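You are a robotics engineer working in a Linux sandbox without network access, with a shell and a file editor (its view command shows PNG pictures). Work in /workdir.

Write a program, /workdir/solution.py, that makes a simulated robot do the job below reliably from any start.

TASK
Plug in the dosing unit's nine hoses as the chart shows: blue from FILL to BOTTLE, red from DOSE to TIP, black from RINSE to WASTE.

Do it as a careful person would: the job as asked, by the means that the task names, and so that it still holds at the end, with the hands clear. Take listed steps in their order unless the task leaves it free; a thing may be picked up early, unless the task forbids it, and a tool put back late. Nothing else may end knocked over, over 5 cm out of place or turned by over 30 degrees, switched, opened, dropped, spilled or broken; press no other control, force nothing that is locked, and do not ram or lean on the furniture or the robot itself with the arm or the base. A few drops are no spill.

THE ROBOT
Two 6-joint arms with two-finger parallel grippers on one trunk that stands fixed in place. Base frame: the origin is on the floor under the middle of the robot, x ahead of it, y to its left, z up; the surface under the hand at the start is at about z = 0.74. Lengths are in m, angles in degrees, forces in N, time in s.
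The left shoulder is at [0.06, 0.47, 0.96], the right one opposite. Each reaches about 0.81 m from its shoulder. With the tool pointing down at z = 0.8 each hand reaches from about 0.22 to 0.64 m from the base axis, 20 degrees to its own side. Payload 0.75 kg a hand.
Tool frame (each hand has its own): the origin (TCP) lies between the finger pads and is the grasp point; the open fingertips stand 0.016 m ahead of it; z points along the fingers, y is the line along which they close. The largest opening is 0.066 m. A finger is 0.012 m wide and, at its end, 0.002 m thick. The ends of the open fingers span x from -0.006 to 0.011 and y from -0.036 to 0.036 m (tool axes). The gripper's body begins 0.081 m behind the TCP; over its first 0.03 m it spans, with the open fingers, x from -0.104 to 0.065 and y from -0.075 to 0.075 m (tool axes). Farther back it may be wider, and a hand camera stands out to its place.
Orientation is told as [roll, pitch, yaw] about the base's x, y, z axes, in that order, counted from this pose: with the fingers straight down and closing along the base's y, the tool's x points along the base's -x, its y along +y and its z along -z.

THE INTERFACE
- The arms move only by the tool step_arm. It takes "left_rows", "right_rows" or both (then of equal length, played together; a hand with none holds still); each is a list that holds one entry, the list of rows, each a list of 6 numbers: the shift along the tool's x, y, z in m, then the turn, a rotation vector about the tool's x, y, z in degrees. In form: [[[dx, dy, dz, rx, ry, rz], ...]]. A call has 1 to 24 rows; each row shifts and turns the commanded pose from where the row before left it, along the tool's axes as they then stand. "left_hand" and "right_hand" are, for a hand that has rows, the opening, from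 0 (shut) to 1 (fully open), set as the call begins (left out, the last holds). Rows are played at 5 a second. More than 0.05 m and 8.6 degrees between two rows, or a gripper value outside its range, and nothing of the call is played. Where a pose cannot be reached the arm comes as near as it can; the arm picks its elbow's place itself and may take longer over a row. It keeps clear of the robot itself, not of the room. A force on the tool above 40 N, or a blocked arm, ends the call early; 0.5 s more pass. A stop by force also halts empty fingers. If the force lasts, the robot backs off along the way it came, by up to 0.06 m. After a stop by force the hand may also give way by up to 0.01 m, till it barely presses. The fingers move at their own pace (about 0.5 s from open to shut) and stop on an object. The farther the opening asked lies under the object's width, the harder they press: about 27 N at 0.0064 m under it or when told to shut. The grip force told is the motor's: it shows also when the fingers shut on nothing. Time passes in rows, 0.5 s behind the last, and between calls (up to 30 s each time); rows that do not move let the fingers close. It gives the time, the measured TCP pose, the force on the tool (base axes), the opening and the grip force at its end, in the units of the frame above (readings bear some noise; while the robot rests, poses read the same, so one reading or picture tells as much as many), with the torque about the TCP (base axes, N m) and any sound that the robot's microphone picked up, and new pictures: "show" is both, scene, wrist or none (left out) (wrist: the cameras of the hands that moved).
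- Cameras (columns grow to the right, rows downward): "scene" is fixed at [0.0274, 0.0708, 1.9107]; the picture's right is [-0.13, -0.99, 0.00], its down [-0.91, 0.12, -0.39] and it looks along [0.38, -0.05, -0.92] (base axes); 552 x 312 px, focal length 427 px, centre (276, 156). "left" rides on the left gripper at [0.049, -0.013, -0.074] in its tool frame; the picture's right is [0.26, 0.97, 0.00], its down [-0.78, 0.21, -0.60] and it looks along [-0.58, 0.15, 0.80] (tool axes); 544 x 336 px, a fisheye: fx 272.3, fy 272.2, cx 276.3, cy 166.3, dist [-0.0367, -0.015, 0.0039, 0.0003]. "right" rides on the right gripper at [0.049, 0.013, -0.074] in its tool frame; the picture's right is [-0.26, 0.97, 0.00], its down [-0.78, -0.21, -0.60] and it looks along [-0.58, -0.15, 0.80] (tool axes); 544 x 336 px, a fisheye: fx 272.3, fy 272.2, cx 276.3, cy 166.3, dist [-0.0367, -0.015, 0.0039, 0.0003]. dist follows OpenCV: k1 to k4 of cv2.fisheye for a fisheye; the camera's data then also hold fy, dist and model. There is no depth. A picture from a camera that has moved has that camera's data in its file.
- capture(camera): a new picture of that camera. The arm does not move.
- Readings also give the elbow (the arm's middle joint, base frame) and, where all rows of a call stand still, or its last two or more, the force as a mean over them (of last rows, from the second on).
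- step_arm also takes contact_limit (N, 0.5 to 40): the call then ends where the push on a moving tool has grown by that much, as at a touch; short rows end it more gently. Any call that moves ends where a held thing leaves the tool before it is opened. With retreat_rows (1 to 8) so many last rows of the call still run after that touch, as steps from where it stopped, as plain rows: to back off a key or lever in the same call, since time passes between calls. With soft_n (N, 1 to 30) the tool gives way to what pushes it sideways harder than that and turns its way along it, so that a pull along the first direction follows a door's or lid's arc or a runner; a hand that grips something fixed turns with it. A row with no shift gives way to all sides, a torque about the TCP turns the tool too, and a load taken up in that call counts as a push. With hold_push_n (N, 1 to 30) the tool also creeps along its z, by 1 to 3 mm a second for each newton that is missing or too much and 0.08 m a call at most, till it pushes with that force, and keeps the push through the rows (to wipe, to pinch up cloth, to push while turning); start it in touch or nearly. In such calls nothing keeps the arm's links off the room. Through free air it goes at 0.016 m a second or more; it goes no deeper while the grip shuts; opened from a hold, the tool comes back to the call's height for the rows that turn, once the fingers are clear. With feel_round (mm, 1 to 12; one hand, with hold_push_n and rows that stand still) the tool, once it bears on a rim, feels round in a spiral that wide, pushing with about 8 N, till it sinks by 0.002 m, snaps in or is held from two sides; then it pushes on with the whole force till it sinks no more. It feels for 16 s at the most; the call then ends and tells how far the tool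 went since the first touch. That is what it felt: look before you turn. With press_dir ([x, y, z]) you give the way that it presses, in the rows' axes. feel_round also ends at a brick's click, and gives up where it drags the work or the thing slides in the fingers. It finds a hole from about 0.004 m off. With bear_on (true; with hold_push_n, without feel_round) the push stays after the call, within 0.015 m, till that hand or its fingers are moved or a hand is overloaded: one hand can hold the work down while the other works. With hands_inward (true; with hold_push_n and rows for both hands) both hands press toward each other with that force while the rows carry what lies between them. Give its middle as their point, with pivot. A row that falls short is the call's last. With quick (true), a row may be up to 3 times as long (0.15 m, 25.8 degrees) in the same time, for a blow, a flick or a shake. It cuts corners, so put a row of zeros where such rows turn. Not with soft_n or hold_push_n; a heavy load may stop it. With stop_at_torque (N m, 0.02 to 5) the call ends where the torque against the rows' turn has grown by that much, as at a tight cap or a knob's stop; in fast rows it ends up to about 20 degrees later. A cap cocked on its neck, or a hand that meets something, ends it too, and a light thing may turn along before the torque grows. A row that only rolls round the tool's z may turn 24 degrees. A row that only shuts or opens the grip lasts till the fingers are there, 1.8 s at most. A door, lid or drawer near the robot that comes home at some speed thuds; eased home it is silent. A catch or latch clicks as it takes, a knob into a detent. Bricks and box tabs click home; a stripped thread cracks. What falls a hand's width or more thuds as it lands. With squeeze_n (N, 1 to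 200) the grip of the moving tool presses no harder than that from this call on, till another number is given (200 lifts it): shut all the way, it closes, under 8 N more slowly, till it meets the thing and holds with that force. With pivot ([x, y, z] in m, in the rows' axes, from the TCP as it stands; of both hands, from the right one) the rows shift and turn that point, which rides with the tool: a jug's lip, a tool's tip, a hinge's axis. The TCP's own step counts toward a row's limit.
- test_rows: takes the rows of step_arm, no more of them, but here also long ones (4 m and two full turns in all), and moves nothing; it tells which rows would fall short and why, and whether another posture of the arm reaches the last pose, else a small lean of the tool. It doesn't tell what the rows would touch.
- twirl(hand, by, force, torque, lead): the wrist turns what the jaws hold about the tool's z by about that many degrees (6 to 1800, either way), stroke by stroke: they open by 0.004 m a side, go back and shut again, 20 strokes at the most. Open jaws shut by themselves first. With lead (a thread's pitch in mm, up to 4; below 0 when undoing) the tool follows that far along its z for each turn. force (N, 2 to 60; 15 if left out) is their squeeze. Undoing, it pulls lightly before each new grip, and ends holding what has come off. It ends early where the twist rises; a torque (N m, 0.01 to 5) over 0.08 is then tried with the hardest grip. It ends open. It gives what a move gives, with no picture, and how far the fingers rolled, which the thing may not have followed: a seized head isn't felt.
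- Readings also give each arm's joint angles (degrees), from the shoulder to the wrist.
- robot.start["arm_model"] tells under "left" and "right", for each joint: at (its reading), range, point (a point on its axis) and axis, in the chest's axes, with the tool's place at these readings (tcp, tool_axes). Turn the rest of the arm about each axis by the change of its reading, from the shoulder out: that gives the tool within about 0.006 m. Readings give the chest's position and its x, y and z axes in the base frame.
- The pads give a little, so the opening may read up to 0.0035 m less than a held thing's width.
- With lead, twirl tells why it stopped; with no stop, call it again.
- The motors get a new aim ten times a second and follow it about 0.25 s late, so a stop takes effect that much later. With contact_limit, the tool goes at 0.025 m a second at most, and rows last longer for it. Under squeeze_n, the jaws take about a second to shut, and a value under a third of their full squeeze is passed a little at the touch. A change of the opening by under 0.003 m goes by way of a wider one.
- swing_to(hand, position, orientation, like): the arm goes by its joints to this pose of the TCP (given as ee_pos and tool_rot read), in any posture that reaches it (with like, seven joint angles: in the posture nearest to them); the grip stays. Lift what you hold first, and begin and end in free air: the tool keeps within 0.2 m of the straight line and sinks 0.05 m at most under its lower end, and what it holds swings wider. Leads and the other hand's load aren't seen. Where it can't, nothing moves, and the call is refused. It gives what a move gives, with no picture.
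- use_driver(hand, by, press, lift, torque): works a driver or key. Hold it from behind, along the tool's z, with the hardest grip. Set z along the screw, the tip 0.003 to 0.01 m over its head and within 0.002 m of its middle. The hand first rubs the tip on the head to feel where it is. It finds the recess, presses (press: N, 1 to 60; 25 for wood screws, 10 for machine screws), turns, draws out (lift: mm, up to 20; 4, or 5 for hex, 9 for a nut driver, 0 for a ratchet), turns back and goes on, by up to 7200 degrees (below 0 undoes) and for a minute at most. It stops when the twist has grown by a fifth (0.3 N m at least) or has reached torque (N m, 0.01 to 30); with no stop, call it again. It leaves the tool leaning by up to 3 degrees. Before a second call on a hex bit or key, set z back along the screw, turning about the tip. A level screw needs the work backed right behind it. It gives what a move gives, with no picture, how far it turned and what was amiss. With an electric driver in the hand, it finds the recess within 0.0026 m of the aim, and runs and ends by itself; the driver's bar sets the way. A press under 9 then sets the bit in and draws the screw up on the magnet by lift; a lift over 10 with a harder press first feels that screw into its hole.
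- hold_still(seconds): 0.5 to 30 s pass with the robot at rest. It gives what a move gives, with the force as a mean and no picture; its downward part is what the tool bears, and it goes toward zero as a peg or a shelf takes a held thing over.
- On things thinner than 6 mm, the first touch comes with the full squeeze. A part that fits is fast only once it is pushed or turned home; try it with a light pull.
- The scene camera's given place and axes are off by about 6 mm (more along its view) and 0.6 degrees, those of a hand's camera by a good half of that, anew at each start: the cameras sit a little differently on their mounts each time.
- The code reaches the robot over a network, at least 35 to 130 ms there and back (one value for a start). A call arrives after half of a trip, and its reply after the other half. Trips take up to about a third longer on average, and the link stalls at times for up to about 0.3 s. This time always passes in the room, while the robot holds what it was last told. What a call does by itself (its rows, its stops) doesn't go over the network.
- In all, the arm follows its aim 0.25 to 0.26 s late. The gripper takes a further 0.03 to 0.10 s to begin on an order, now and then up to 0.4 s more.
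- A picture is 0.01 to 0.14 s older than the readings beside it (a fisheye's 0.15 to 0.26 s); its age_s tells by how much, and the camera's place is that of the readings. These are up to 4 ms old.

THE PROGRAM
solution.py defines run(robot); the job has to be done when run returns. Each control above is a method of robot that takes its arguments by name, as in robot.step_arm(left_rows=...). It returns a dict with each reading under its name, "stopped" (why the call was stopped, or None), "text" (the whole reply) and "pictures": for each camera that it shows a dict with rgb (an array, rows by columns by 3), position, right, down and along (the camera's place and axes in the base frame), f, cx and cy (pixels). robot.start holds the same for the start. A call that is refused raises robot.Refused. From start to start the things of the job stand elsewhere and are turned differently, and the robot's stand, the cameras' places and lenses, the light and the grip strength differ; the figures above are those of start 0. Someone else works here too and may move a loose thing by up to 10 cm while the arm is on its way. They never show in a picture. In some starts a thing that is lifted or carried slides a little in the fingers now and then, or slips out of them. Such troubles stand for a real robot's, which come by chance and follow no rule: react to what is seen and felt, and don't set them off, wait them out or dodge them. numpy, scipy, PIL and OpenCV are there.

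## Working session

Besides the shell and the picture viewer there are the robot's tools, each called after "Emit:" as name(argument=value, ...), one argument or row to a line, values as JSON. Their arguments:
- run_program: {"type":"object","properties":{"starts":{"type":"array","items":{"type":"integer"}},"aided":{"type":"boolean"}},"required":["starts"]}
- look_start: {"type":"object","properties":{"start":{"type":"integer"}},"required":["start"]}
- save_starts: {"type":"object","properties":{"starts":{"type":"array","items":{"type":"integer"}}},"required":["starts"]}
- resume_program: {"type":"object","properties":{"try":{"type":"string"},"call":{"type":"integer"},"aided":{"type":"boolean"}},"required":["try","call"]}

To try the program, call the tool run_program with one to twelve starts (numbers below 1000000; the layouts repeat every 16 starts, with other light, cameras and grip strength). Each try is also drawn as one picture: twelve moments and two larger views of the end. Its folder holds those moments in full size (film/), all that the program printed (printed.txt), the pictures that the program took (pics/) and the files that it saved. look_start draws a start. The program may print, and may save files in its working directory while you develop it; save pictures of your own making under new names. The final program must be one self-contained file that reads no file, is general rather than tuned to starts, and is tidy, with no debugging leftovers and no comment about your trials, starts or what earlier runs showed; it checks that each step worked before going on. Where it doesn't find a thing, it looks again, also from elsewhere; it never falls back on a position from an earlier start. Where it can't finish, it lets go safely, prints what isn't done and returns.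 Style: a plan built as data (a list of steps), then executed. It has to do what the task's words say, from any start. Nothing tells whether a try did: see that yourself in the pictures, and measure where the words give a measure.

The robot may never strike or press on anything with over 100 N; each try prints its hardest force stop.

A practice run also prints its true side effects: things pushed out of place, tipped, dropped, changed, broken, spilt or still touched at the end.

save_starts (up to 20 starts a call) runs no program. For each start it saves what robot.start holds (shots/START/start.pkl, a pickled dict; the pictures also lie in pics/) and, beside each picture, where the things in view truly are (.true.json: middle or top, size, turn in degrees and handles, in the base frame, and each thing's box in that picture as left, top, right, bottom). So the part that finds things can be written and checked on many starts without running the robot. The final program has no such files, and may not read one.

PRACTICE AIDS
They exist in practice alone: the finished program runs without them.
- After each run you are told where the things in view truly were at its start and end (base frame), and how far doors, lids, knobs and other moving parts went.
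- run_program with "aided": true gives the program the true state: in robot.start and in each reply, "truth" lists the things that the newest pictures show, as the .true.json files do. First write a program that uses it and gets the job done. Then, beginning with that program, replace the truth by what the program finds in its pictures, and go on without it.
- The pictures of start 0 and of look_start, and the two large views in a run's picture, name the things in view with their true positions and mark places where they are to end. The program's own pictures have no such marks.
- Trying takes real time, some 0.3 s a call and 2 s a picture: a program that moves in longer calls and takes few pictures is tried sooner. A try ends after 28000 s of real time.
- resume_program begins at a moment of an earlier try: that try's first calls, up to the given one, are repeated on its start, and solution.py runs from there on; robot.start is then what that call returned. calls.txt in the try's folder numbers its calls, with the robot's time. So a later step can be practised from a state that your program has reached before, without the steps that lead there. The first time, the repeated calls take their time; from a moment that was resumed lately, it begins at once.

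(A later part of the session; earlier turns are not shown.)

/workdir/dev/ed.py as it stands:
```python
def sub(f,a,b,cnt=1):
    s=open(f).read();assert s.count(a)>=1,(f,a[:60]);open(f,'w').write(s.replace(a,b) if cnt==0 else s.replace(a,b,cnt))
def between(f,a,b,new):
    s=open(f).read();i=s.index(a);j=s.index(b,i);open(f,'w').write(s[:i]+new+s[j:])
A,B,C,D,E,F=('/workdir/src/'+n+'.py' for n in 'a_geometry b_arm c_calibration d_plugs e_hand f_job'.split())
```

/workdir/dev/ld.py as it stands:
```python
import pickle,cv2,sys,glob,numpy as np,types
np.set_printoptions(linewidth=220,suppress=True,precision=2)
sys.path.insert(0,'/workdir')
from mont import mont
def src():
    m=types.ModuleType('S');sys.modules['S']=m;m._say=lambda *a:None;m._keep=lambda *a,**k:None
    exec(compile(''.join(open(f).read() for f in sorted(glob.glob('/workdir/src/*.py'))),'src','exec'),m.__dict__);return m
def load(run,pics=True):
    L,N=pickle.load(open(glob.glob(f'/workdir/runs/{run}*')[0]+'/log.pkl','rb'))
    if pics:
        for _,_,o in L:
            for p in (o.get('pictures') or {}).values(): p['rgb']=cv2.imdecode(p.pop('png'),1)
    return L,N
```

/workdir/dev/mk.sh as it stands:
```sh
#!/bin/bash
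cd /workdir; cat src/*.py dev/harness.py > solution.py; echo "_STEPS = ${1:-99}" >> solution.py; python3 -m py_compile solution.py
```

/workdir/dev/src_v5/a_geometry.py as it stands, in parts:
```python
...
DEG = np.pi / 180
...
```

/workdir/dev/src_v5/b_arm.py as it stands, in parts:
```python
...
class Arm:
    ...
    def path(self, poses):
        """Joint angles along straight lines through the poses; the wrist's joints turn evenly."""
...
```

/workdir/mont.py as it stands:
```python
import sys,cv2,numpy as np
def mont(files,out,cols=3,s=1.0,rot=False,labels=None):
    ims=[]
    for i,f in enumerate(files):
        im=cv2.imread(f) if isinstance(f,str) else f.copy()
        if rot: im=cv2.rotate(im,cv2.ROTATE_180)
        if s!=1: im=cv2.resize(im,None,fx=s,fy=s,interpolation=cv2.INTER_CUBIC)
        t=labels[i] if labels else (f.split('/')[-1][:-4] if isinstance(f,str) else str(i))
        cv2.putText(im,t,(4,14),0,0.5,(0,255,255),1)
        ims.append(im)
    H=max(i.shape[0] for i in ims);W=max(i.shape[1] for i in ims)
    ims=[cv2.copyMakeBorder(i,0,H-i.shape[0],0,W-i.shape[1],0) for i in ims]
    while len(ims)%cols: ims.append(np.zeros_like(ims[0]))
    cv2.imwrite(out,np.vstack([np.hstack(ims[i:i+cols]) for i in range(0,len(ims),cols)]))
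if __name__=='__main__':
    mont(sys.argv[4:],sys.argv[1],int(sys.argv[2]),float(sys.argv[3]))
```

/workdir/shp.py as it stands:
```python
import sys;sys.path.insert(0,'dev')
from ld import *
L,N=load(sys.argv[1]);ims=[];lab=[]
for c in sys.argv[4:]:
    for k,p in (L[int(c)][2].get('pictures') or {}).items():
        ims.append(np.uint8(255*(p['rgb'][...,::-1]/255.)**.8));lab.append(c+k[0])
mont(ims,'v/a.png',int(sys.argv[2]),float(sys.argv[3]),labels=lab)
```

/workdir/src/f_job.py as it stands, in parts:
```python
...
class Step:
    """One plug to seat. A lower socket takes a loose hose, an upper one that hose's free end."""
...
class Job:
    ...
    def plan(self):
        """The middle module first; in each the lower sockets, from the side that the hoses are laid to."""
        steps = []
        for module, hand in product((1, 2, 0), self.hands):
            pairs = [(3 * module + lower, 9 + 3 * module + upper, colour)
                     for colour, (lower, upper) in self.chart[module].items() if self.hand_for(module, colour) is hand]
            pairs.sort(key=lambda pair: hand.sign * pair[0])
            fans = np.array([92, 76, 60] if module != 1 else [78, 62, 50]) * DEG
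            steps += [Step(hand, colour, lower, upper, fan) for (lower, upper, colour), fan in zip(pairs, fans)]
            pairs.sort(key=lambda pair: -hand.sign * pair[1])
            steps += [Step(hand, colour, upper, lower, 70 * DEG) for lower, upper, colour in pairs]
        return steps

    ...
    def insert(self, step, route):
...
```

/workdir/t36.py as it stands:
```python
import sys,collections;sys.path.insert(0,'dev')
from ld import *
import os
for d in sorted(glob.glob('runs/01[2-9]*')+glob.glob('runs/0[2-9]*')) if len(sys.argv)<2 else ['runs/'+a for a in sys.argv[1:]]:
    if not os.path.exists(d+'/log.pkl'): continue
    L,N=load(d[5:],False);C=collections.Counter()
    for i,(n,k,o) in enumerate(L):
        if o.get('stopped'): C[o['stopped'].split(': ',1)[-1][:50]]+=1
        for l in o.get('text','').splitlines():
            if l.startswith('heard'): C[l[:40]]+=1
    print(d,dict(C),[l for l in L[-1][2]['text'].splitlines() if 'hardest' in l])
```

View /workdir/v/a.png

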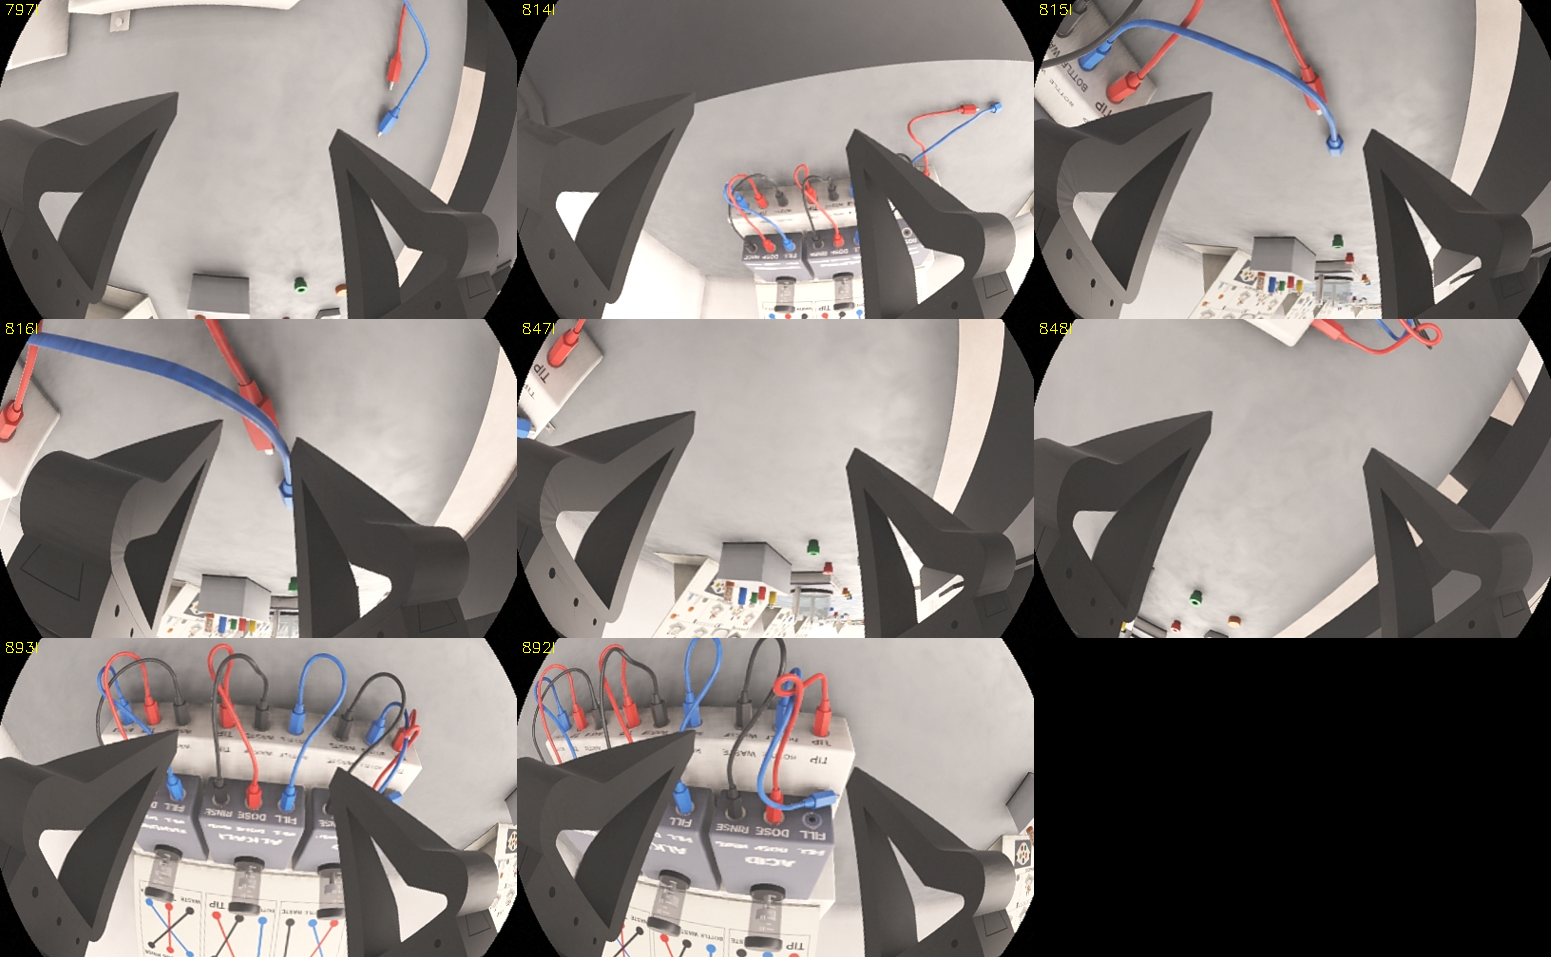

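```bash
cd /workdir; grep -n -B22 -A12 "TROUBLE" runs/022_start46/dbg.txt | cut -c1-170; cat t44.py
```

```text
258-[338 659.3]     push 7.5 [ 5.93 -0.01  0.41] [ 0.03 -0.07 -0.47] [-15.   -4.7   1.9] 11.5 0
259-[339 660.1]     push 9.0 [ 8.59 -0.06  0.77] [-0.07 -0.05 -0.48] [-13.8  -3.9   0. ] 11.5 1
260-[340 661.0]     push 9.0 [10.04 -0.21  1.01] [ 0.09  0.05 -0.28] [-18.1  -5.9   1.7] 11.5 1
261-[343 665.9]   seated ['heard: snap', 'heard: snap']
262-[343 665.9] landing 1.01 64.0 [-129.76 -282.15  -28.  ] [1.51 1.33 1.17 1.05 1.01 1.13 1.48 2.04 2.97 3.44 3.19 2.47 1.81 1.51]
263-[344 670.7] draw out [ -28.87 -450.34  -16.21] -6.62 [-0.02 -0.14 -0.99] [-131.41 -282.07   -8.21] 87.04
264-[349 677.7]     touch 0.0 [-4.3  1.1  3.4]
265-[350 678.8]     touch -0.81 [-4.9  0.   2.9]
266-[351 679.6]     touch -1.82 [-4.3 -0.8  3.7]
267-[352 680.4]     touch -3.63 [-4.6  1.5  3.1]
268-[353 681.3]     touch -4.84 [-4.   0.4  3.7]
269-[354 682.1]     touch -4.94 [-5.7  0.7  6.6]
270-[355 683.0]     touch -5.14 [-7.3  0.4 11.9]
271-[357 685.5]   pinched 12.7
272-[362 699.1] ===== red hose into HARDNESS TIP right
273-[363 704.0] hover [-145.96 -282.42  -28.  ] -114.54 pitch 0.36 cost -0.64 gap 32.0
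274-[365 713.1]   relocate [-0.7   0.11  0.  ] [ 0.8   1.78 -0.13] 0.43
275-[366 715.3]     touch 0.0 [0.7 0.6 3.4]
276-[367 716.2]     touch -1.7 [-0.3 -0.6  2.5]
277-[368 717.1]     touch -2.51 [-0.6  0.3  5.7]
278-[369 717.9]     touch -2.61 [-1.9  0.2 13. ]
279-[370 719.0]   down -0.75 [-0.41 -0.13  0.  ] [-1.6 -0.3  3.9]
280:[371 719.9] TROUBLE the right arm stopped: stopped in row 1 (right hand): the force on the tool passed its limit at 40 N (the readings are from after the stop); the c
281-[378 734.5] hover [-158.28 -278.81  -28.  ] -112.13 pitch 0.0 cost 0.3 gap 32.0
282-[380 743.3]   relocate [-0.38 -0.18 -0.  ] [0.68 0.98 0.09] 0.47
283-[381 745.6]     touch 0.0 [-0.2  1.3  4. ]
284-[382 746.4]     touch -1.61 [1.1 1.  3.2]
285-[383 747.3]     touch -2.01 [1.  1.3 8.7]
286-[384 748.3]   down -0.27 [ 0.83  0.61 -0.  ] [-0.7 -1.7 -0.6]
287-[386 752.2]   held [-2.62  0.02 12.57] off [ 3.2   0.02  0.3   2.16 -0.13  0.3 ] scores 0.52 0.53  13.0
288-[386 752.2] landing 1.12 60.0 [-139.61 -277.37  -28.  ] [1.52 1.35 1.21 1.12 1.2  1.6  2.32 3.17 4.25 4.67 4.14 3.03 2.07 1.6 ]
289-[390 770.3]   align 94 [-0.44  0.02  0.07]
290-[390 770.3]   held [-2.17  0.09 12.33] off [-0.5   0.07  0.07  3.29 -0.81 -0.01] scores 0.4 0.43  13.0
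291-[391 771.9]   align 88 [-0.23 -0.05 -0.05]
292-[391 771.9]   held [-2.18  0.09 12.3 ] off [-0.51  0.07  0.1   3.22 -1.12 -0.05] scores 0.39 0.44  13.0
--
469-[592 1120.7]     push 0.0 [-0.97 -0.06 -0.33] [ 0.03 -0.    0.1 ] [-5.1  7.9  1.6] 11.5 0
470-[593 1121.6]     push 1.5 [ 0.13 -0.21 -0.07] [ 0.12 -0.1   0.1 ] [-4.3  2.9  2. ] 11.5 0
471-[594 1122.4]     push 1.5 [ 0.33 -0.21 -0.07] [ 0.12 -0.1   0.1 ] [-6.   4.9  2.4] 11.5 0
472-[595 1123.3]     push 3.0 [ 1.96 -0.19  0.1 ] [ 0.07 -0.2   0.29] [-9.2  7.7  1.9] 11.5 0
473-[596 1124.2]     push 3.0 [ 2.25 -0.17  0.1 ] [ 0.14 -0.2   0.19] [-9.9  8.1  1.2] 11.5 0
474-[597 1125.0]     push 4.5 [ 3.44 -0.3  -0.22] [ 0.14 -0.    0.57] [-10.2   7.2   2. ] 11.5 0
475-[598 1125.9]     push 4.5 [ 3.54 -0.23 -0.22] [ 0.13 -0.01  0.18] [-7.7  2.9  1.9] 11.5 0
476-[599 1126.7]     push 6.0 [ 3.85 -0.2  -0.21] [ 0.09 -0.    0.38] [-13.5   8.    1.6] 11.5 0
477-[600 1127.6]     push 7.5 [ 4.58 -0.37 -0.09] [-0.06 -0.2   0.57] [-15.7   8.8   2.2] 11.5 0
478-[601 1128.4]     push 9.0 [ 5.09 -0.4  -0.09] [-0.08 -0.2   0.86] [-16.8   8.    0.9] 11.5 0
479-[602 1129.2]     push 10.5 [ 8.32 -0.22  0.1 ] [-0.07 -0.5   0.58] [-14.2   7.   -1.8] 11.5 1
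480-[603 1130.1]     push 10.5 [ 8.84 -0.31  0.2 ] [-0.19 -0.5   0.86] [-18.8   7.2  -1. ] 11.5 1
481-[606 1135.1]   seated ['heard: snap', 'heard: snap']
482-[606 1135.1] landing 1.04 64.0 [-129.76  282.15  -28.  ] [2.56 1.39 1.23 1.09 1.04 1.15 1.49 2.04 2.98 3.44 3.2  2.5  1.89 1.66]
483-[609 1148.9] draw out [161.62 240.37 -14.92] -178.59 [ 0.01 -0.26 -0.97] [-129.54  210.07   -6.92] -87.04
484-[616 1158.9]     touch 0.0 [ 4.9 -2.6  1.5]
485-[617 1159.7]     touch -0.7 [-6.1  3.3  3. ]
486-[618 1160.5]     touch -1.59 [-3.   1.4  2.9]
487-[619 1161.4]     touch -1.89 [-4.   1.8  1.9]
488-[620 1162.3]     touch -2.79 [-2.8  2.2  5.2]
489-[621 1163.1]     touch -3.0 [ 9.5 -3.3  9. ]
490-[623 1165.6]   pinched 0.0
491:[623 1165.6] TROUBLE the fingers did not get the hose
492-[627 1171.6] ===== blue hose into ACID BOTTLE left
493-[629 1180.7] hover [ -3.49 220.07 -28.  ] -173.75 pitch 0.34 cost 0.12 gap 29.2
494-[632 1193.4]   relocate [-0.33 -0.16 -0.  ] [0.19 0.71 0.59] 0.54
495-[633 1194.6]     touch 0.0 [0.2 1.3 4.7]
496-[634 1195.5]     touch -0.1 [-1.1  1.9  5.4]
497-[635 1196.3]     touch -0.3 [-2.4  1.9  6.9]
498-[636 1197.4]   down 2.87 [1.6  1.6  1.37] [ 1.1 -0.1  1.2]
499-[638 1201.3]   held [-0.7   0.02 16.22] off [ 4.38  0.02 -2.14 -0.9  -1.61  0.4 ] scores 0.4 0.46 SLID 13.0
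500-[638 1201.3] landing 1.11 60.0 [-139.61  277.37  -28.  ] [2.56 1.39 1.23 1.11 1.18 1.62 2.46 3.45 4.63 5.12 4.6  3.42 2.35 1.83]
501-[642 1216.2]   align 83 [ 0.26  0.38 -0.1 ]
502-[642 1216.2]   held [-0.73  0.16 16.06] off [-0.03  0.14  0.16  3.96 -2.36 -0.19] scores 0.39 0.43  13.0
503-[643 1217.7]   align 60 [ 0.15  0.75 -0.09]
import sys;sys.path.insert(0,'dev')
from ld import *
L,N=load(sys.argv[1],False); s=sys.argv[2]
for c in range(int(sys.argv[3]),int(sys.argv[4])+1):
    n,k,o=L[c]
    if s+'_ee_pos' in o: print(c,n[:5],len(k.get(s+'_rows',[[]])[0]),o['time'],'gap',o[s+'_finger_gap'],o[s+'_ee_pos'],o[s+'_tool_rot'],np.delete(o[s+'_joint angles'],2),o[s+'_ft_force'],(o['stopped'] or '')[:60],list((o.get('pictures') or {}).keys()))
```

```bash
cd /workdir; python3 t44.py 022_start46 right 364 374; python3 - <<'E'
import sys;sys.path.insert(0,'dev')
from ld import *
L,N=load('022_start46',False); print(L[371][2]['text'][:900])
E
grep -n "force on the tool" runs/019_start25/dbg.txt | cut -c1-60; python3 shp.py 022_start46 2 1.2 365 378
```

```text
364 step_ 22 709.9 gap 0.0658 [0.2882, -0.319, 0.8209] [-0.2, -18.8, -84.7] [ 44.   11.7 128.8 -18.2  53.  141.4] [1.0, 1.7, 4.1]  ['right']
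365 step_ 10 713.1 gap 0.0318 [0.2777, -0.3503, 0.7744] [0.2, -17.8, -84.4] [ 40.5  16.1 136.7 -23.3  39.7 144.5] [1.0, 1.9, 3.9]  ['right']
366 step_ 7 715.3 gap 0.0318 [0.2775, -0.3502, 0.7599] [0.2, -17.3, -84.3] [ 40.3  18.9 136.9 -24.4  36.6 145.8] [0.7, 0.6, 3.4]  []
367 step_ 1 716.2 gap 0.0318 [0.2766, -0.3505, 0.7582] [-0.1, -17.4, -84.2] [ 40.3  19.3 136.9 -24.4  36.4 145.8] [-0.3, -0.6, 2.5]  []
368 step_ 1 717.1 gap 0.032 [0.277, -0.3503, 0.7574] [0.0, -17.3, -84.1] [ 40.3  19.5 136.9 -24.5  36.1 145.8] [-0.6, 0.3, 5.7]  []
369 step_ 1 717.9 gap 0.032 [0.2771, -0.3503, 0.7573] [0.0, -17.3, -84.1] [ 40.3  19.5 136.9 -24.6  36.1 145.8] [-1.9, 0.2, 13.0]  []
370 step_ 2 719.0 gap 0.0323 [0.2772, -0.3503, 0.7574] [0.0, -17.3, -84.0] [ 40.3  19.5 136.9 -24.6  36.1 145.8] [-1.6, -0.3, 3.9]  []
371 step_ 3 719.9 gap 0.013 [0.2771, -0.3502, 0.7575] [0.2, -17.4, -84.3] [ 40.4  19.4 136.9 -24.7  36.2 146.2] [2.3, 1.5, 1.5] stopped in row 1 (right hand): the force on the tool passed  []
372 step_ 2 721.0 gap 0.013 [0.2767, -0.3481, 0.7588] [-0.3, -17.5, -84.0] [ 40.7  19.4 136.5 -23.9  36.9 145.5] [-0.4, -1.1, -6.4]  []
373 step_ 10 723.7 gap 0.013 [0.2763, -0.3409, 0.7681] [-0.2, -18.8, -83.8] [ 42.6  18.5 135.  -23.3  40.5 146. ] [0.5, 0.7, 3.3]  []
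374 step_ 2 724.7 gap 0.013 [0.277, -0.3398, 0.7679] [-0.1, -18.5, -83.6] [ 42.6  18.5 135.  -23.3  40.2 145.8] [0.3, 0.6, -2.1]  []
time: 719.9
left_ee_pos: [0.3314, 0.436, 1.0902]
left_tool_rot: [-2.4, -1.4, 0.9]
left_ft_force: [-0.3, -0.2, -0.2]
left_mean force: [-0.49, 0.3, -0.12]
left_ft_torque: [0.03, 0.02, -0.01]
left_finger_gap: 0.0655
left_finger_force: 0.1
left_joint angles: [5.5, -17.1, 0.0, 102.2, 2.2, 93.3, 6.5]
left_elbow: [0.0291, 0.473, 1.264]
right_ee_pos: [0.2771, -0.3502, 0.7575]
right_tool_rot: [0.2, -17.4, -84.3]
right_ft_force: [2.3, 1.5, 1.5]
right_mean force: [-2.42, -0.53, 5.07]
right_ft_torque: [-0.13, 0.11, -0.06]
right_finger_gap: 0.013
right_finger_force: 23.1
right_joint angles: [40.4, 19.4, 0.0, 136.9, -24.7, 36.2, 146.2]
right_elbow: [0.1789, -0.369, 1.2232]
right joints allow a turn about the tool's z of: [30.0, -320.0]
chest position: [-0.0002, -0.0002, 0.9601]
chest axes: [[1.0, 0.0, 0.0], [0.0, 1.0, 0.0], [0.0, 0.0, 1.0]]
stops so far: 1, the hardest at 40 N
stopped in row 1 (right 
73:[102 207.1] TROUBLE the left arm stopped: stopped in row 
```

View /workdir/v/a.png

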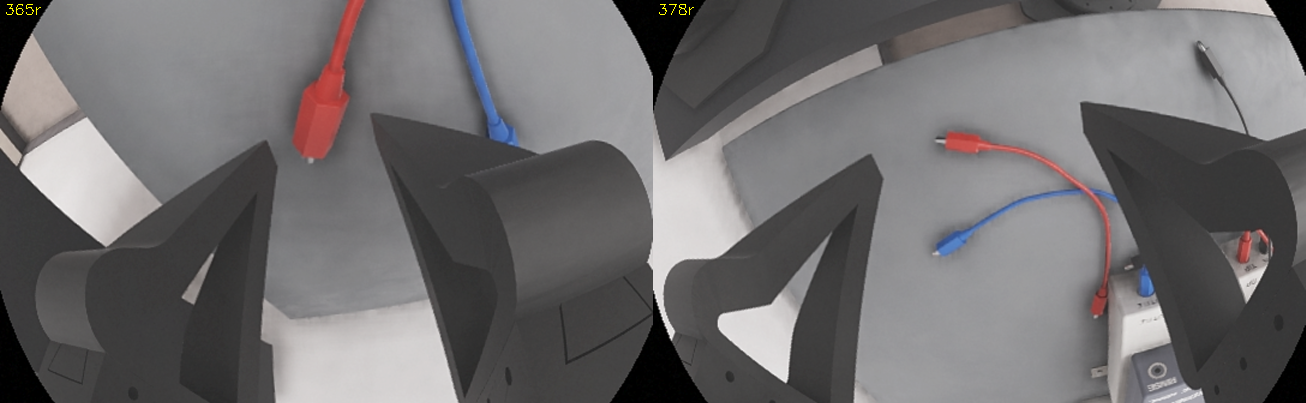

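```bash
cd /workdir; python3 - <<'E'
import sys;sys.path.insert(0,'dev')
from ed import *
sub(F,'''        """The middle module first; in each the lower sockets, from the side that the hoses are laid to."""''','''        """The middle module first. In each, the lower sockets from the side that the hoses are laid to;
        then the upper ones the other way round, so that each hose is lifted from the top."""''')
sub(F,'''            pairs.sort(key=lambda pair: -hand.sign * pair[1])
            steps += [Step(hand, colour, upper, lower, 70 * DEG) for lower, upper, colour in pairs]''','''            steps += [Step(hand, colour, upper, lower, 70 * DEG) for lower, upper, colour in reversed(pairs)]''')
E
dev/mk.sh
```

```text
(no output)
```

Emit:
run_program(
  starts=[53,62,48,52,38,39,40,43,45,47],
)

```text
start 53: the program ran to its end; ended at 1024 s after 633 calls; force stops 0; side effects: none; picture: runs/023_start53/film.png
truly, at the start (base frame, m): blue hose middle [0.44, 0.135, 0.743]; blue hose plug middle [0.325, 0.099, 0.746], turned -177.0 degrees; blue hose plug middle [0.555, 0.17, 0.746], turned -144.0 degrees; blue hose middle [0.474, -0.392, 0.743]; blue hose plug middle [0.364, -0.345, 0.746], turned -174.0 degrees; blue hose plug middle [0.582, -0.445, 0.746], turned -136.0 degrees; blue hose middle [0.425, 0.352, 0.743]; blue hose plug middle [0.307, 0.328, 0.746], turned 177.0 degrees; blue hose plug middle [0.543, 0.375, 0.746], turned -150.0 degrees; red hose middle [0.491, -0.545, 0.743]; red hose plug middle [0.376, -0.509, 0.746], turned 156.0 degrees; red hose plug middle [0.605, -0.582, 0.746], turned 173.0 degrees; red hose middle [0.479, 0.271, 0.743]; red hose plug middle [0.36, 0.252, 0.746], turned -177.0 degrees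; red hose plug middle [0.598, 0.29, 0.746], turned -160.0 degrees; red hose middle [0.446, -0.266, 0.743]
truly, at the end (base frame, m): blue hose middle [0.382, -0.029, 0.793]; blue hose plug middle [0.413, -0.041, 0.775], turned 103.0 degrees; blue hose plug middle [0.468, -0.041, 0.831], turned -86.0 degrees; blue hose middle [0.381, -0.196, 0.804]; blue hose plug middle [0.413, -0.225, 0.776], turned 101.0 degrees; blue hose plug middle [0.468, -0.157, 0.832], turned 89.0 degrees; blue hose middle [0.38, 0.07, 0.797]; blue hose plug middle [0.413, 0.041, 0.776], turned 167.0 degrees; blue hose plug middle [0.468, 0.075, 0.832], turned -88.0 degrees; red hose middle [0.382, -0.207, 0.805]; red hose plug middle [0.413, -0.191, 0.776], turned 110.0 degrees; red hose plug middle [0.468, -0.191, 0.832], turned 90.0 degrees; red hose middle [0.383, 0.072, 0.802]; red hose plug middle [0.468, 0.041, 0.831], turned 93.0 degrees; red hose plug middle [0.413, 0.075, 0.776], turned -79.0 degrees; red hose middle [0.38, -0.101, 0.803]
All nine hoses are plugged in.

start 62: the program ran to its end; ended at 1136 s after 689 calls; force stops 2, the hardest at 47 N; side effects: none; picture: runs/023_start62/film.png
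truly, at the start (base frame, m): blue hose middle [0.539, 0.157, 0.743]; blue hose plug middle [0.419, 0.144, 0.746], turned 151.0 degrees; blue hose plug middle [0.659, 0.163, 0.746], turned -129.0 degrees; blue hose middle [0.506, -0.424, 0.743]; blue hose plug middle [0.395, -0.379, 0.746], turned 130.0 degrees; blue hose plug middle [0.618, -0.469, 0.746], turned 163.0 degrees; blue hose middle [0.481, 0.349, 0.743]; blue hose plug middle [0.361, 0.348, 0.746], turned 166.0 degrees; blue hose plug middle [0.601, 0.35, 0.746], turned -160.0 degrees; red hose middle [0.515, -0.541, 0.743]; red hose plug middle [0.396, -0.526, 0.746], turned 167.0 degrees; red hose plug middle [0.635, -0.556, 0.746], turned -176.0 degrees; red hose middle [0.461, 0.237, 0.743]; red hose plug middle [0.341, 0.238, 0.746], turned 173.0 degrees; red hose plug middle [0.581, 0.234, 0.746], turned -170.0 degrees; red hose middle [0.393, -0.263, 0.743]
truly, at the end (base frame, m): blue hose middle [0.381, 0.07, 0.794]; blue hose plug middle [0.413, 0.041, 0.775], turned 103.0 degrees; blue hose plug middle [0.468, 0.075, 0.831], turned -87.0 degrees; blue hose middle [0.384, -0.199, 0.806]; blue hose plug middle [0.468, -0.157, 0.832], turned -91.0 degrees; blue hose plug middle [0.413, -0.225, 0.775], turned 7.0 degrees; blue hose middle [0.382, -0.029, 0.793]; blue hose plug middle [0.413, -0.041, 0.776], turned 101.0 degrees; blue hose plug middle [0.467, -0.041, 0.831], turned -86.0 degrees; red hose middle [0.381, -0.201, 0.794]; red hose plug middle [0.413, -0.191, 0.775], turned -114.0 degrees; red hose plug middle [0.468, -0.191, 0.832], turned 90.0 degrees; red hose middle [0.383, 0.072, 0.8]; red hose plug middle [0.468, 0.041, 0.831], turned 95.0 degrees; red hose plug middle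 [0.413, 0.075, 0.775], turned -37.0 degrees; red hose middle [0.382, -0.104, 0.801]
blue hose into ACID BOTTLE: the left arm stopped: stopped in row 1 (left hand): the force on the tool passed its limit at 47 N (the readings are from after the stop); the commanded pose is now the measured one
blue hose into ACID BOTTLE: the left arm stopped: stopped in row 3 (left hand): the force on the tool passed its limit at 40 N (the readings are from after the stop); the commanded pose is now the measured one
blue hose into ACID BOTTLE: no blue plug lies where it can be taken
All nine hoses are plugged in.

start 48: the program ran to its end; ended at 1048 s after 621 calls; force stops 0; side effects: none; picture: runs/023_start48/film.png
truly, at the start (base frame, m): blue hose middle [0.473, 0.152, 0.743]; blue hose plug middle [0.358, 0.118, 0.746], turned -178.0 degrees; blue hose plug middle [0.589, 0.186, 0.746], turned -144.0 degrees; blue hose middle [0.474, -0.379, 0.743]; blue hose plug middle [0.358, -0.349, 0.746], turned 132.0 degrees; blue hose plug middle [0.589, -0.415, 0.746], turned 164.0 degrees; blue hose middle [0.488, 0.309, 0.744]; blue hose plug middle [0.37, 0.285, 0.746], turned -137.0 degrees; blue hose plug middle [0.607, 0.322, 0.746], turned 175.0 degrees; red hose middle [0.355, -0.51, 0.743]; red hose plug middle [0.236, -0.531, 0.746], turned -177.0 degrees; red hose plug middle [0.473, -0.49, 0.746], turned -159.0 degrees; red hose middle [0.493, 0.313, 0.743]; red hose plug middle [0.396, 0.384, 0.746], turned 147.0 degrees; red hose plug middle [0.588, 0.239, 0.746], turned 163.0 degrees; red hose middle [0.457, -0.31, 0.743]
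truly, at the end (base frame, m): blue hose middle [0.382, -0.029, 0.793]; blue hose plug middle [0.468, -0.041, 0.832], turned 92.0 degrees; blue hose plug middle [0.413, -0.041, 0.775], turned -79.0 degrees; blue hose middle [0.381, -0.195, 0.805]; blue hose plug middle [0.413, -0.225, 0.776], turned -97.0 degrees; blue hose plug middle [0.468, -0.157, 0.832], turned 90.0 degrees; blue hose middle [0.381, 0.071, 0.793]; blue hose plug middle [0.413, 0.041, 0.776], turned 122.0 degrees; blue hose plug middle [0.468, 0.075, 0.831], turned -66.0 degrees; red hose middle [0.382, -0.208, 0.802]; red hose plug middle [0.468, -0.191, 0.831], turned -94.0 degrees; red hose plug middle [0.413, -0.191, 0.776], turned -33.0 degrees; red hose middle [0.384, 0.071, 0.797]; red hose plug middle [0.413, 0.075, 0.776], turned 123.0 degrees; red hose plug middle [0.468, 0.041, 0.831], turned -87.0 degrees; red hose middle [0.381, -0.104, 0.805]
All nine hoses are plugged in.

start 52: the program ran to its end; ended at 1205 s after 671 calls; force stops 0; side effects: none; picture: runs/023_start52/film.png
truly, at the start (base frame, m): blue hose middle [0.465, 0.165, 0.743]; blue hose plug middle [0.345, 0.158, 0.746], turned 169.0 degrees; blue hose plug middle [0.585, 0.172, 0.746], turned -157.0 degrees; blue hose middle [0.402, -0.352, 0.743]; blue hose plug middle [0.281, -0.352, 0.746], turned 166.0 degrees; blue hose plug middle [0.522, -0.351, 0.746], turned -161.0 degrees; blue hose middle [0.443, 0.356, 0.743]; blue hose plug middle [0.326, 0.327, 0.746], turned 180.0 degrees; blue hose plug middle [0.559, 0.386, 0.746], turned -147.0 degrees; red hose middle [0.475, -0.486, 0.745]; red hose plug middle [0.359, -0.459, 0.746], turned 179.0 degrees; red hose plug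 middle [0.584, -0.535, 0.746], turned 149.0 degrees; red hose middle [0.432, 0.259, 0.743]; red hose plug middle [0.313, 0.24, 0.746], turned -177.0 degrees; red hose plug middle [0.55, 0.277, 0.746], turned -160.0 degrees; red hose middle [0.52, -0.33, 0.743]
truly, at the end (base frame, m): blue hose middle [0.38, 0.071, 0.795]; blue hose plug middle [0.413, 0.041, 0.776], turned -99.0 degrees; blue hose plug middle [0.468, 0.075, 0.831], turned -86.0 degrees; blue hose middle [0.381, -0.194, 0.806]; blue hose plug middle [0.468, -0.157, 0.832], turned -90.0 degrees; blue hose plug middle [0.413, -0.225, 0.776], turned -148.0 degrees; blue hose middle [0.381, -0.029, 0.794]; blue hose plug middle [0.413, -0.041, 0.775], turned 103.0 degrees; blue hose plug middle [0.468, -0.041, 0.831], turned -83.0 degrees; red hose middle [0.381, -0.209, 0.806]; red hose plug middle [0.413, -0.191, 0.776], turned -158.0 degrees; red hose plug middle [0.468, -0.191, 0.831], turned -23.0 degrees; red hose middle [0.383, 0.072, 0.803]; red hose plug middle [0.413, 0.075, 0.776], turned 154.0 degrees; red hose plug middle [0.468, 0.041, 0.831], turned -87.0 degrees; red hose middle [0.381, -0.104, 0.804]
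All nine hoses are plugged in.

start 38: the program ran to its end; ended at 1920 s after 829 calls; force stops 1, the hardest at 104 N; side effects: none; picture: runs/023_start38/film.png
truly, at the start (base frame, m): blue hose middle [0.513, 0.155, 0.743]; blue hose plug middle [0.394, 0.138, 0.746], turned 173.0 degrees; blue hose plug middle [0.632, 0.172, 0.746], turned -153.0 degrees; blue hose middle [0.51, -0.379, 0.743]; blue hose plug middle [0.39, -0.365, 0.746], turned 159.0 degrees; blue hose plug middle [0.629, -0.392, 0.746], turned -167.0 degrees; blue hose middle [0.554, 0.251, 0.745]; blue hose plug middle [0.434, 0.252, 0.746], turned 177.0 degrees; blue hose plug middle [0.674, 0.256, 0.746], turned -151.0 degrees; red hose middle [0.526, -0.535, 0.743]; red hose plug middle [0.406, -0.529, 0.746], turned 171.0 degrees; red hose plug middle [0.646, -0.541, 0.746], turned -172.0 degrees; red hose middle [0.399, 0.283, 0.743]; red hose plug middle [0.284, 0.246, 0.746], turned -122.0 degrees; red hose plug middle [0.514, 0.317, 0.746], turned -102.0 degrees; red hose middle [0.454, -0.253, 0.743]
truly, at the end (base frame, m): blue hose middle [0.424, 0.073, 0.783]; blue hose plug middle [0.463, 0.041, 0.776], turned -115.0 degrees; blue hose plug middle [0.509, 0.068, 0.809], turned -20.0 degrees; blue hose middle [0.435, -0.201, 0.805]; blue hose plug middle [0.518, -0.157, 0.831], turned -93.0 degrees; blue hose plug middle [0.463, -0.225, 0.775], turned -24.0 degrees; blue hose middle [0.431, -0.029, 0.796]; blue hose plug middle [0.463, -0.041, 0.776], turned 92.0 degrees; blue hose plug middle [0.518, -0.041, 0.831], turned -84.0 degrees; red hose middle [0.43, -0.202, 0.795]; red hose plug middle [0.463, -0.191, 0.776], turned 140.0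 degrees; red hose plug middle [0.518, -0.191, 0.831], turned 86.0 degrees; red hose middle [0.437, 0.075, 0.797]; red hose plug middle [0.518, 0.041, 0.832], turned 91.0 degrees; red hose plug middle [0.463, 0.075, 0.776], turned 54.0 degrees; red hose middle [0.432, -0.104, 0.802]
blue hose into ACID FILL: the left hand does not hold a plug
blue hose into ACID FILL: no blue plug lies where it can be taken
blue hose into ACID FILL: no blue plug lies where it can be taken
blue hose into ACID FILL: no blue hose lies where it can be taken
blue hose into ACID FILL: no blue plug lies where it can be taken
blue hose into ACID FILL: no blue plug lies where it can be taken
blue hose into ACID FILL: no blue hose lies where it can be taken
blue hose into ACID FILL: no blue plug lies where it can be taken
blue hose into ACID FILL: no blue plug lies where it can be taken
blue hose into ACID FILL: no blue hose lies where it can be taken
blue hose into ACID FILL: no blue plug lies where it can be taken
blue hose into ACID FILL: no blue plug lies where it can be taken
blue hose into ACID FILL: no blue hose lies where it can be taken
Not done: blue hose into ACID FILL

start 39: the program ran to its end; ended at 1016 s after 611 calls; force stops 0; side effects: none; picture: runs/023_start39/film.png
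truly, at the start (base frame, m): blue hose middle [0.464, 0.227, 0.743]; blue hose plug middle [0.358, 0.169, 0.747], turned -151.0 degrees; blue hose plug middle [0.571, 0.282, 0.746], turned -138.0 degrees; blue hose middle [0.48, -0.303, 0.743]; blue hose plug middle [0.367, -0.262, 0.746], turned 145.0 degrees; blue hose plug middle [0.593, -0.345, 0.746], turned 179.0 degrees; blue hose middle [0.474, 0.335, 0.743]; blue hose plug middle [0.354, 0.327, 0.746], turned 169.0 degrees; blue hose plug middle [0.594, 0.343, 0.746], turned -157.0 degrees; red hose middle [0.491, -0.492, 0.743]; red hose plug middle [0.373, -0.516, 0.746], turned -175.0 degrees; red hose plug middle [0.609, -0.468, 0.746], turned -158.0 degrees; red hose middle [0.446, 0.132, 0.743]; red hose plug middle [0.331, 0.096, 0.746], turned -169.0 degrees; red hose plug middle [0.561, 0.168, 0.746], turned -152.0 degrees; red hose middle [0.41, -0.344, 0.743]
truly, at the end (base frame, m): blue hose middle [0.381, -0.03, 0.794]; blue hose plug middle [0.468, -0.041, 0.831], turned 96.0 degrees; blue hose plug middle [0.413, -0.041, 0.776], turned -83.0 degrees; blue hose middle [0.382, -0.197, 0.803]; blue hose plug middle [0.468, -0.157, 0.831], turned -93.0 degrees; blue hose plug middle [0.413, -0.225, 0.776], turned -59.0 degrees; blue hose middle [0.38, 0.07, 0.796]; blue hose plug middle [0.413, 0.041, 0.776], turned -122.0 degrees; blue hose plug middle [0.468, 0.075, 0.831], turned -86.0 degrees; red hose middle [0.382, -0.207, 0.802]; red hose plug middle [0.468, -0.191, 0.832], turned -92.0 degrees; red hose plug middle [0.413, -0.191, 0.776], turned -37.0 degrees; red hose middle [0.382, 0.071, 0.804]; red hose plug middle [0.413, 0.075, 0.776], turned 99.0 degrees; red hose plug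 middle [0.468, 0.041, 0.831], turned -73.0 degrees; red hose middle [0.381, -0.103, 0.805]
All nine hoses are plugged in.

start 40: the program ran to its end; ended at 1088 s after 655 calls; force stops 0; side effects: none; picture: runs/023_start40/film.png
truly, at the start (base frame, m): blue hose middle [0.486, 0.142, 0.743]; blue hose plug middle [0.371, 0.107, 0.746], turned -177.0 degrees; blue hose plug middle [0.601, 0.178, 0.746], turned -144.0 degrees; blue hose middle [0.467, -0.274, 0.743]; blue hose plug middle [0.351, -0.244, 0.746], turned 151.0 degrees; blue hose plug middle [0.583, -0.305, 0.746], turned -176.0 degrees; blue hose middle [0.496, 0.334, 0.743]; blue hose plug middle [0.376, 0.344, 0.746], turned 161.0 degrees; blue hose plug middle [0.616, 0.324, 0.746], turned -166.0 degrees; red hose middle [0.49, -0.406, 0.745]; red hose plug middle [0.381, -0.359, 0.747], turned 149.0 degrees; red hose plug middle [0.608, -0.424, 0.746], turned 108.0 degrees; red hose middle [0.423, 0.278, 0.743]; red hose plug middle [0.303, 0.275, 0.746], turned 175.0 degrees; red hose plug middle [0.543, 0.281, 0.746], turned -168.0 degrees; red hose middle [0.496, -0.342, 0.743]
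truly, at the end (base frame, m): blue hose middle [0.381, -0.03, 0.796]; blue hose plug middle [0.468, -0.041, 0.832], turned 91.0 degrees; blue hose plug middle [0.413, -0.041, 0.776], turned -83.0 degrees; blue hose middle [0.382, -0.197, 0.804]; blue hose plug middle [0.413, -0.225, 0.776], turned -107.0 degrees; blue hose plug middle [0.468, -0.157, 0.831], turned 85.0 degrees; blue hose middle [0.38, 0.07, 0.796]; blue hose plug middle [0.413, 0.041, 0.775], turned 179.0 degrees; blue hose plug middle [0.468, 0.075, 0.832], turned -83.0 degrees; red hose middle [0.382, -0.207, 0.803]; red hose plug middle [0.468, -0.191, 0.832], turned -90.0 degrees; red hose plug middle [0.413, -0.191, 0.776], turned 89.0 degrees; red hose middle [0.383, 0.072, 0.803]; red hose plug middle [0.413, 0.075, 0.775], turned -137.0 degrees; red hose plug middle [0.468, 0.041, 0.832], turned -89.0 degrees; red hose middle [0.382, -0.104, 0.804]
All nine hoses are plugged in.

start 43: the program ran to its end; ended at 1073 s after 665 calls; force stops 0; side effects: none; picture: runs/023_start43/film.png
truly, at the start (base frame, m): blue hose middle [0.465, 0.13, 0.743]; blue hose plug middle [0.353, 0.085, 0.746], turned -173.0 degrees; blue hose plug middle [0.576, 0.175, 0.746], turned -139.0 degrees; blue hose middle [0.383, -0.326, 0.745]; blue hose plug middle [0.264, -0.34, 0.746], turned -127.0 degrees; blue hose plug middle [0.496, -0.29, 0.747], turned -154.0 degrees; blue hose middle [0.502, 0.344, 0.743]; blue hose plug middle [0.382, 0.335, 0.746], turned 169.0 degrees; blue hose plug middle [0.622, 0.351, 0.746], turned -157.0 degrees; red hose middle [0.461, -0.486, 0.744]; red hose plug middle [0.341, -0.487, 0.747], turned -179.0 degrees; red hose plug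 middle [0.581, -0.485, 0.746], turned 72.0 degrees; red hose middle [0.351, 0.273, 0.743]; red hose plug middle [0.231, 0.287, 0.746], turned 167.0 degrees; red hose plug middle [0.47, 0.26, 0.746], turned -176.0 degrees; red hose middle [0.477, -0.308, 0.743]
truly, at the end (base frame, m): blue hose middle [0.381, -0.029, 0.795]; blue hose plug middle [0.413, -0.041, 0.776], turned 96.0 degrees; blue hose plug middle [0.468, -0.041, 0.832], turned -86.0 degrees; blue hose middle [0.382, -0.197, 0.802]; blue hose plug middle [0.413, -0.225, 0.776], turned -158.0 degrees; blue hose plug middle [0.468, -0.157, 0.831], turned 87.0 degrees; blue hose middle [0.38, 0.07, 0.794]; blue hose plug middle [0.468, 0.075, 0.831], turned 112.0 degrees; blue hose plug middle [0.413, 0.041, 0.776], turned -18.0 degrees; red hose middle [0.381, -0.103, 0.805]; red hose plug middle [0.468, -0.075, 0.832], turned -89.0 degrees; red hose plug middle [0.413, -0.109, 0.775], turned -58.0 degrees; red hose middle [0.383, 0.073, 0.801]; red hose plug middle [0.468, 0.041, 0.831], turned 93.0 degrees; red hose plug middle [0.413, 0.075, 0.776], turned 0.0 degrees; red hose middle [0.382, -0.208, 0.802]
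All nine hoses are plugged in.

start 45: the program ran to its end; ended at 1013 s after 625 calls; force stops 0; side effects: none; picture: runs/023_start45/film.png
truly, at the start (base frame, m): blue hose middle [0.353, 0.16, 0.743]; blue hose plug middle [0.234, 0.172, 0.746], turned 160.0 degrees; blue hose plug middle [0.473, 0.148, 0.746], turned -166.0 degrees; blue hose middle [0.482, -0.306, 0.743]; blue hose plug middle [0.367, -0.271, 0.746], turned 149.0 degrees; blue hose plug middle [0.597, -0.342, 0.746], turned -178.0 degrees; blue hose middle [0.411, 0.337, 0.743]; blue hose plug middle [0.294, 0.365, 0.746], turned 152.0 degrees; blue hose plug middle [0.527, 0.308, 0.746], turned -175.0 degrees; red hose middle [0.448, -0.535, 0.743]; red hose plug middle [0.34, -0.482, 0.746], turned 147.0 degrees; red hose plug middle [0.555, -0.589, 0.746], turned 165.0 degrees; red hose middle [0.385, 0.292, 0.743]; red hose plug middle [0.267, 0.317, 0.746], turned 162.0 degrees; red hose plug middle [0.503, 0.268, 0.746], turned 179.0 degrees; red hose middle [0.41, -0.32, 0.743]
truly, at the end (base frame, m): blue hose middle [0.382, -0.028, 0.795]; blue hose plug middle [0.413, -0.041, 0.776], turned 103.0 degrees; blue hose plug middle [0.468, -0.041, 0.831], turned -88.0 degrees; blue hose middle [0.382, -0.197, 0.802]; blue hose plug middle [0.468, -0.157, 0.832], turned -91.0 degrees; blue hose plug middle [0.413, -0.225, 0.776], turned -12.0 degrees; blue hose middle [0.38, 0.069, 0.796]; blue hose plug middle [0.468, 0.075, 0.831], turned -169.0 degrees; blue hose plug middle [0.413, 0.041, 0.776], turned -89.0 degrees; red hose middle [0.382, -0.207, 0.802]; red hose plug middle [0.413, -0.191, 0.776], turned 107.0 degrees; red hose plug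 middle [0.468, -0.191, 0.832], turned 88.0 degrees; red hose middle [0.382, 0.071, 0.802]; red hose plug middle [0.468, 0.041, 0.831], turned 93.0 degrees; red hose plug middle [0.413, 0.075, 0.775], turned 58.0 degrees; red hose middle [0.382, -0.105, 0.802]
All nine hoses are plugged in.

start 47: the program ran to its end; ended at 1006 s after 635 calls; force stops 0; side effects: none; picture: runs/023_start47/film.png
truly, at the start (base frame, m): blue hose middle [0.435, 0.127, 0.745]; blue hose plug middle [0.315, 0.126, 0.746], turned 85.0 degrees; blue hose plug middle [0.555, 0.115, 0.747], turned 170.0 degrees; blue hose middle [0.509, -0.316, 0.743]; blue hose plug middle [0.41, -0.249, 0.746], turned -142.0 degrees; blue hose plug middle [0.613, -0.377, 0.746], turned 151.0 degrees; blue hose middle [0.368, 0.305, 0.743]; blue hose plug middle [0.247, 0.305, 0.746], turned 165.0 degrees; blue hose plug middle [0.488, 0.304, 0.746], turned -161.0 degrees; red hose middle [0.526, -0.53, 0.743]; red hose plug middle [0.417, -0.58, 0.746], turned -142.0 degrees; red hose plug middle [0.634, -0.478, 0.746], turned -123.0 degrees; red hose middle [0.51, 0.138, 0.743]; red hose plug middle [0.396, 0.102, 0.746], turned -100.0 degrees; red hose plug middle [0.619, 0.187, 0.746], turned -144.0 degrees; red hose middle [0.417, -0.294, 0.744]
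truly, at the end (base frame, m): blue hose middle [0.383, -0.028, 0.795]; blue hose plug middle [0.413, -0.041, 0.776], turned 100.0 degrees; blue hose plug middle [0.468, -0.041, 0.832], turned -90.0 degrees; blue hose middle [0.382, -0.196, 0.804]; blue hose plug middle [0.468, -0.157, 0.832], turned -90.0 degrees; blue hose plug middle [0.413, -0.225, 0.776], turned -41.0 degrees; blue hose middle [0.379, 0.07, 0.798]; blue hose plug middle [0.468, 0.075, 0.832], turned 106.0 degrees; blue hose plug middle [0.413, 0.041, 0.776], turned -84.0 degrees; red hose middle [0.382, -0.207, 0.803]; red hose plug middle [0.468, -0.191, 0.832], turned -90.0 degrees; red hose plug middle [0.413, -0.191, 0.775], turned -40.0 degrees; red hose middle [0.383, 0.071, 0.802]; red hose plug middle [0.468, 0.041, 0.832], turned 90.0 degrees; red hose plug middle [0.413, 0.075, 0.776], turned -65.0 degrees; red hose middle [0.382, -0.104, 0.803]
All nine hoses are plugged in.
```

```bash
cd /workdir; grep -B24 -A4 -m1 "TROUBLE" runs/023_start38/dbg.txt | cut -c1-190; python3 t36.py 023_start38 023_start62 023_start52 023_start40 023_start43| cut -c1-300
```

```text
[575 970.7]     push 0.0 [-1.73  0.21 -0.2 ] [ 0. -0.  0.] [-7.1  8.5  1. ] 11.9 0
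[576 971.5]     push 1.5 [ 0.1   0.35 -0.48] [-0.02 -0.02  0.19] [-8.1  6.6  2.1] 11.9 0
[577 972.5]     push stopped the left arm stopped: stopped in row 1 (left hand): the force on the tool passed its limit at 104 N (the readings are from after the stop); the commanded pose is
[579 976.3]   align None [0.13 0.27 0.37]
[579 976.3]   held [-2.48  0.11  8.28] off [  1.76   0.07   2.18  13.4  -22.4    2.3 ] scores 0.03 0.34 SLID 11.9
[580 979.5]   align None [0.13 0.27 0.37]
[580 979.5]   held [-2.6  -0.22  8.4 ] off [ 0.12 -0.32 -0.13 11.09 -0.16  0.17] scores 0.35 0.38  12.3
[580 979.5]     steer [-3.53  0.88 16.81]
[580 979.5]     steer [-3.53  0.88 16.81]
[580 979.5]     steer [-3.53  0.88 16.81]
[580 979.5]     steer [-3.53  0.88 16.81]
[581 980.5]     steer [-1.71 -0.08 10.34]
[582 983.1]   align 32 [ 0.13 -0.32  0.7 ]
[582 983.1]   held [-2.24  0.03  8.31] off [ -0.24  -0.08  -0.03 -13.75  -1.12   0.05] scores 0.3 0.36  12.9
[583 985.6]   align 32 [ 0.63 -0.19  0.98]
[583 985.6]   held [-2.65  0.    8.48] off [  0.17  -0.11  -0.2  -11.69   0.08   0.05] scores 0.34 0.35  12.9
[583 985.6]     steer [-12.49  -1.8   -0.95]
[584 986.6]     steer [-9.68 -0.37  0.26]
[585 987.4]     steer [-5.84 -0.15  1.13]
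[586 988.1]     steer [-4.95  0.51 -1.22]
[587 988.9]     steer [-3.24 -0.77 -0.68]
[588 989.7]     push 0.0 [-5.76  2.82 -6.42] [-0.94  1.08 -0.48] [-17.2  13.9   0.1] 12.3 0
[589 990.6]     push 1.5 [-7.83 -0.88 -6.51] [-0.55  1.1  -0.09] [-1.7 -1.4  2.3] 2.1 0
[591 993.9]   align None [ 0.63 -0.19  0.98]
[591 993.9] TROUBLE the left hand does not hold a plug
[597 1001.7] search
[598 1008.0] search
[601 1023.5] search
[604 1038.4] search
runs/023_start38 {'heard: snap': 17, 'the force on the tool passed its limit at 104 N (t': 1} ['stops so far: 1, the hardest at 104 N']
runs/023_start62 {'heard: snap': 18, 'the force on the tool passed its limit at 47 N (th': 1, 'the force on the tool passed its limit at 40 N (th': 1} ['stops so far: 2, the hardest at 47 N']
runs/023_start52 {'heard: snap': 18} []
runs/023_start40 {'heard: snap': 18} []
runs/023_start43 {'heard: snap': 18} []
```

```bash
cd /workdir; grep -B8 -A2 "TROUBLE" runs/023_start62/dbg.txt | grep -v search | cut -c1-190
```

```text
[477 768.3]     push 7.5 [ 4.33 -0.2  -0.65] [ 0.04 -0.11  0.18] [-13.    6.2   1.6] 12.8 0
[478 769.1]     push 9.0 [ 4.84 -0.31 -0.64] [-0.03 -0.11  0.56] [-16.2   8.8  -0.6] 12.8 0
[479 769.9]     push 10.5 [ 7.37 -0.28 -0.34] [-0.01 -0.31  0.66] [-14.9   4.9  -2.2] 12.8 1
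[480 770.7]     push 10.5 [ 8.59 -0.48 -0.13] [-0.08 -0.31  0.75] [-20.2   7.9  -1. ] 12.8 1
[483 775.4]   seated ['heard: snap', 'heard: snap']
[483 775.4] ===== blue hose into ACID BOTTLE left
[483 775.4] hover [ -5.58 218.14 -28.  ] -173.07 pitch 0.03 cost 3.8 gap 29.2
[486 787.4]   relocate [ 1.36  0.13 -0.  ] [0.22 0.8  1.29] 0.48
[489 790.0] TROUBLE the left arm stopped: stopped in row 1 (left hand): the force on the tool passed its limit at 47 N (the readings are from after the stop); the commanded pose is now the m
[496 803.9] hover [ -5.24 219.41 -28.  ] -172.6 pitch 0.0 cost 4.16 gap 29.2
[499 816.1]   relocate [ 1.24 -0.24 -0.  ] [ 0.62  0.81 -0.07] 0.5
[503 819.6] TROUBLE the left arm stopped: stopped in row 3 (left hand): the force on the tool passed its limit at 40 N (the readings are from after the stop); the commanded pose is now the m
[520 874.7] TROUBLE no blue plug lies where it can be taken
[520 874.7] ===== black hose into ACID WASTE left
[520 874.7] hover [114.23 264.2  -28.  ] 11.86 pitch 0.0 cost 1.19 gap 32.0
```

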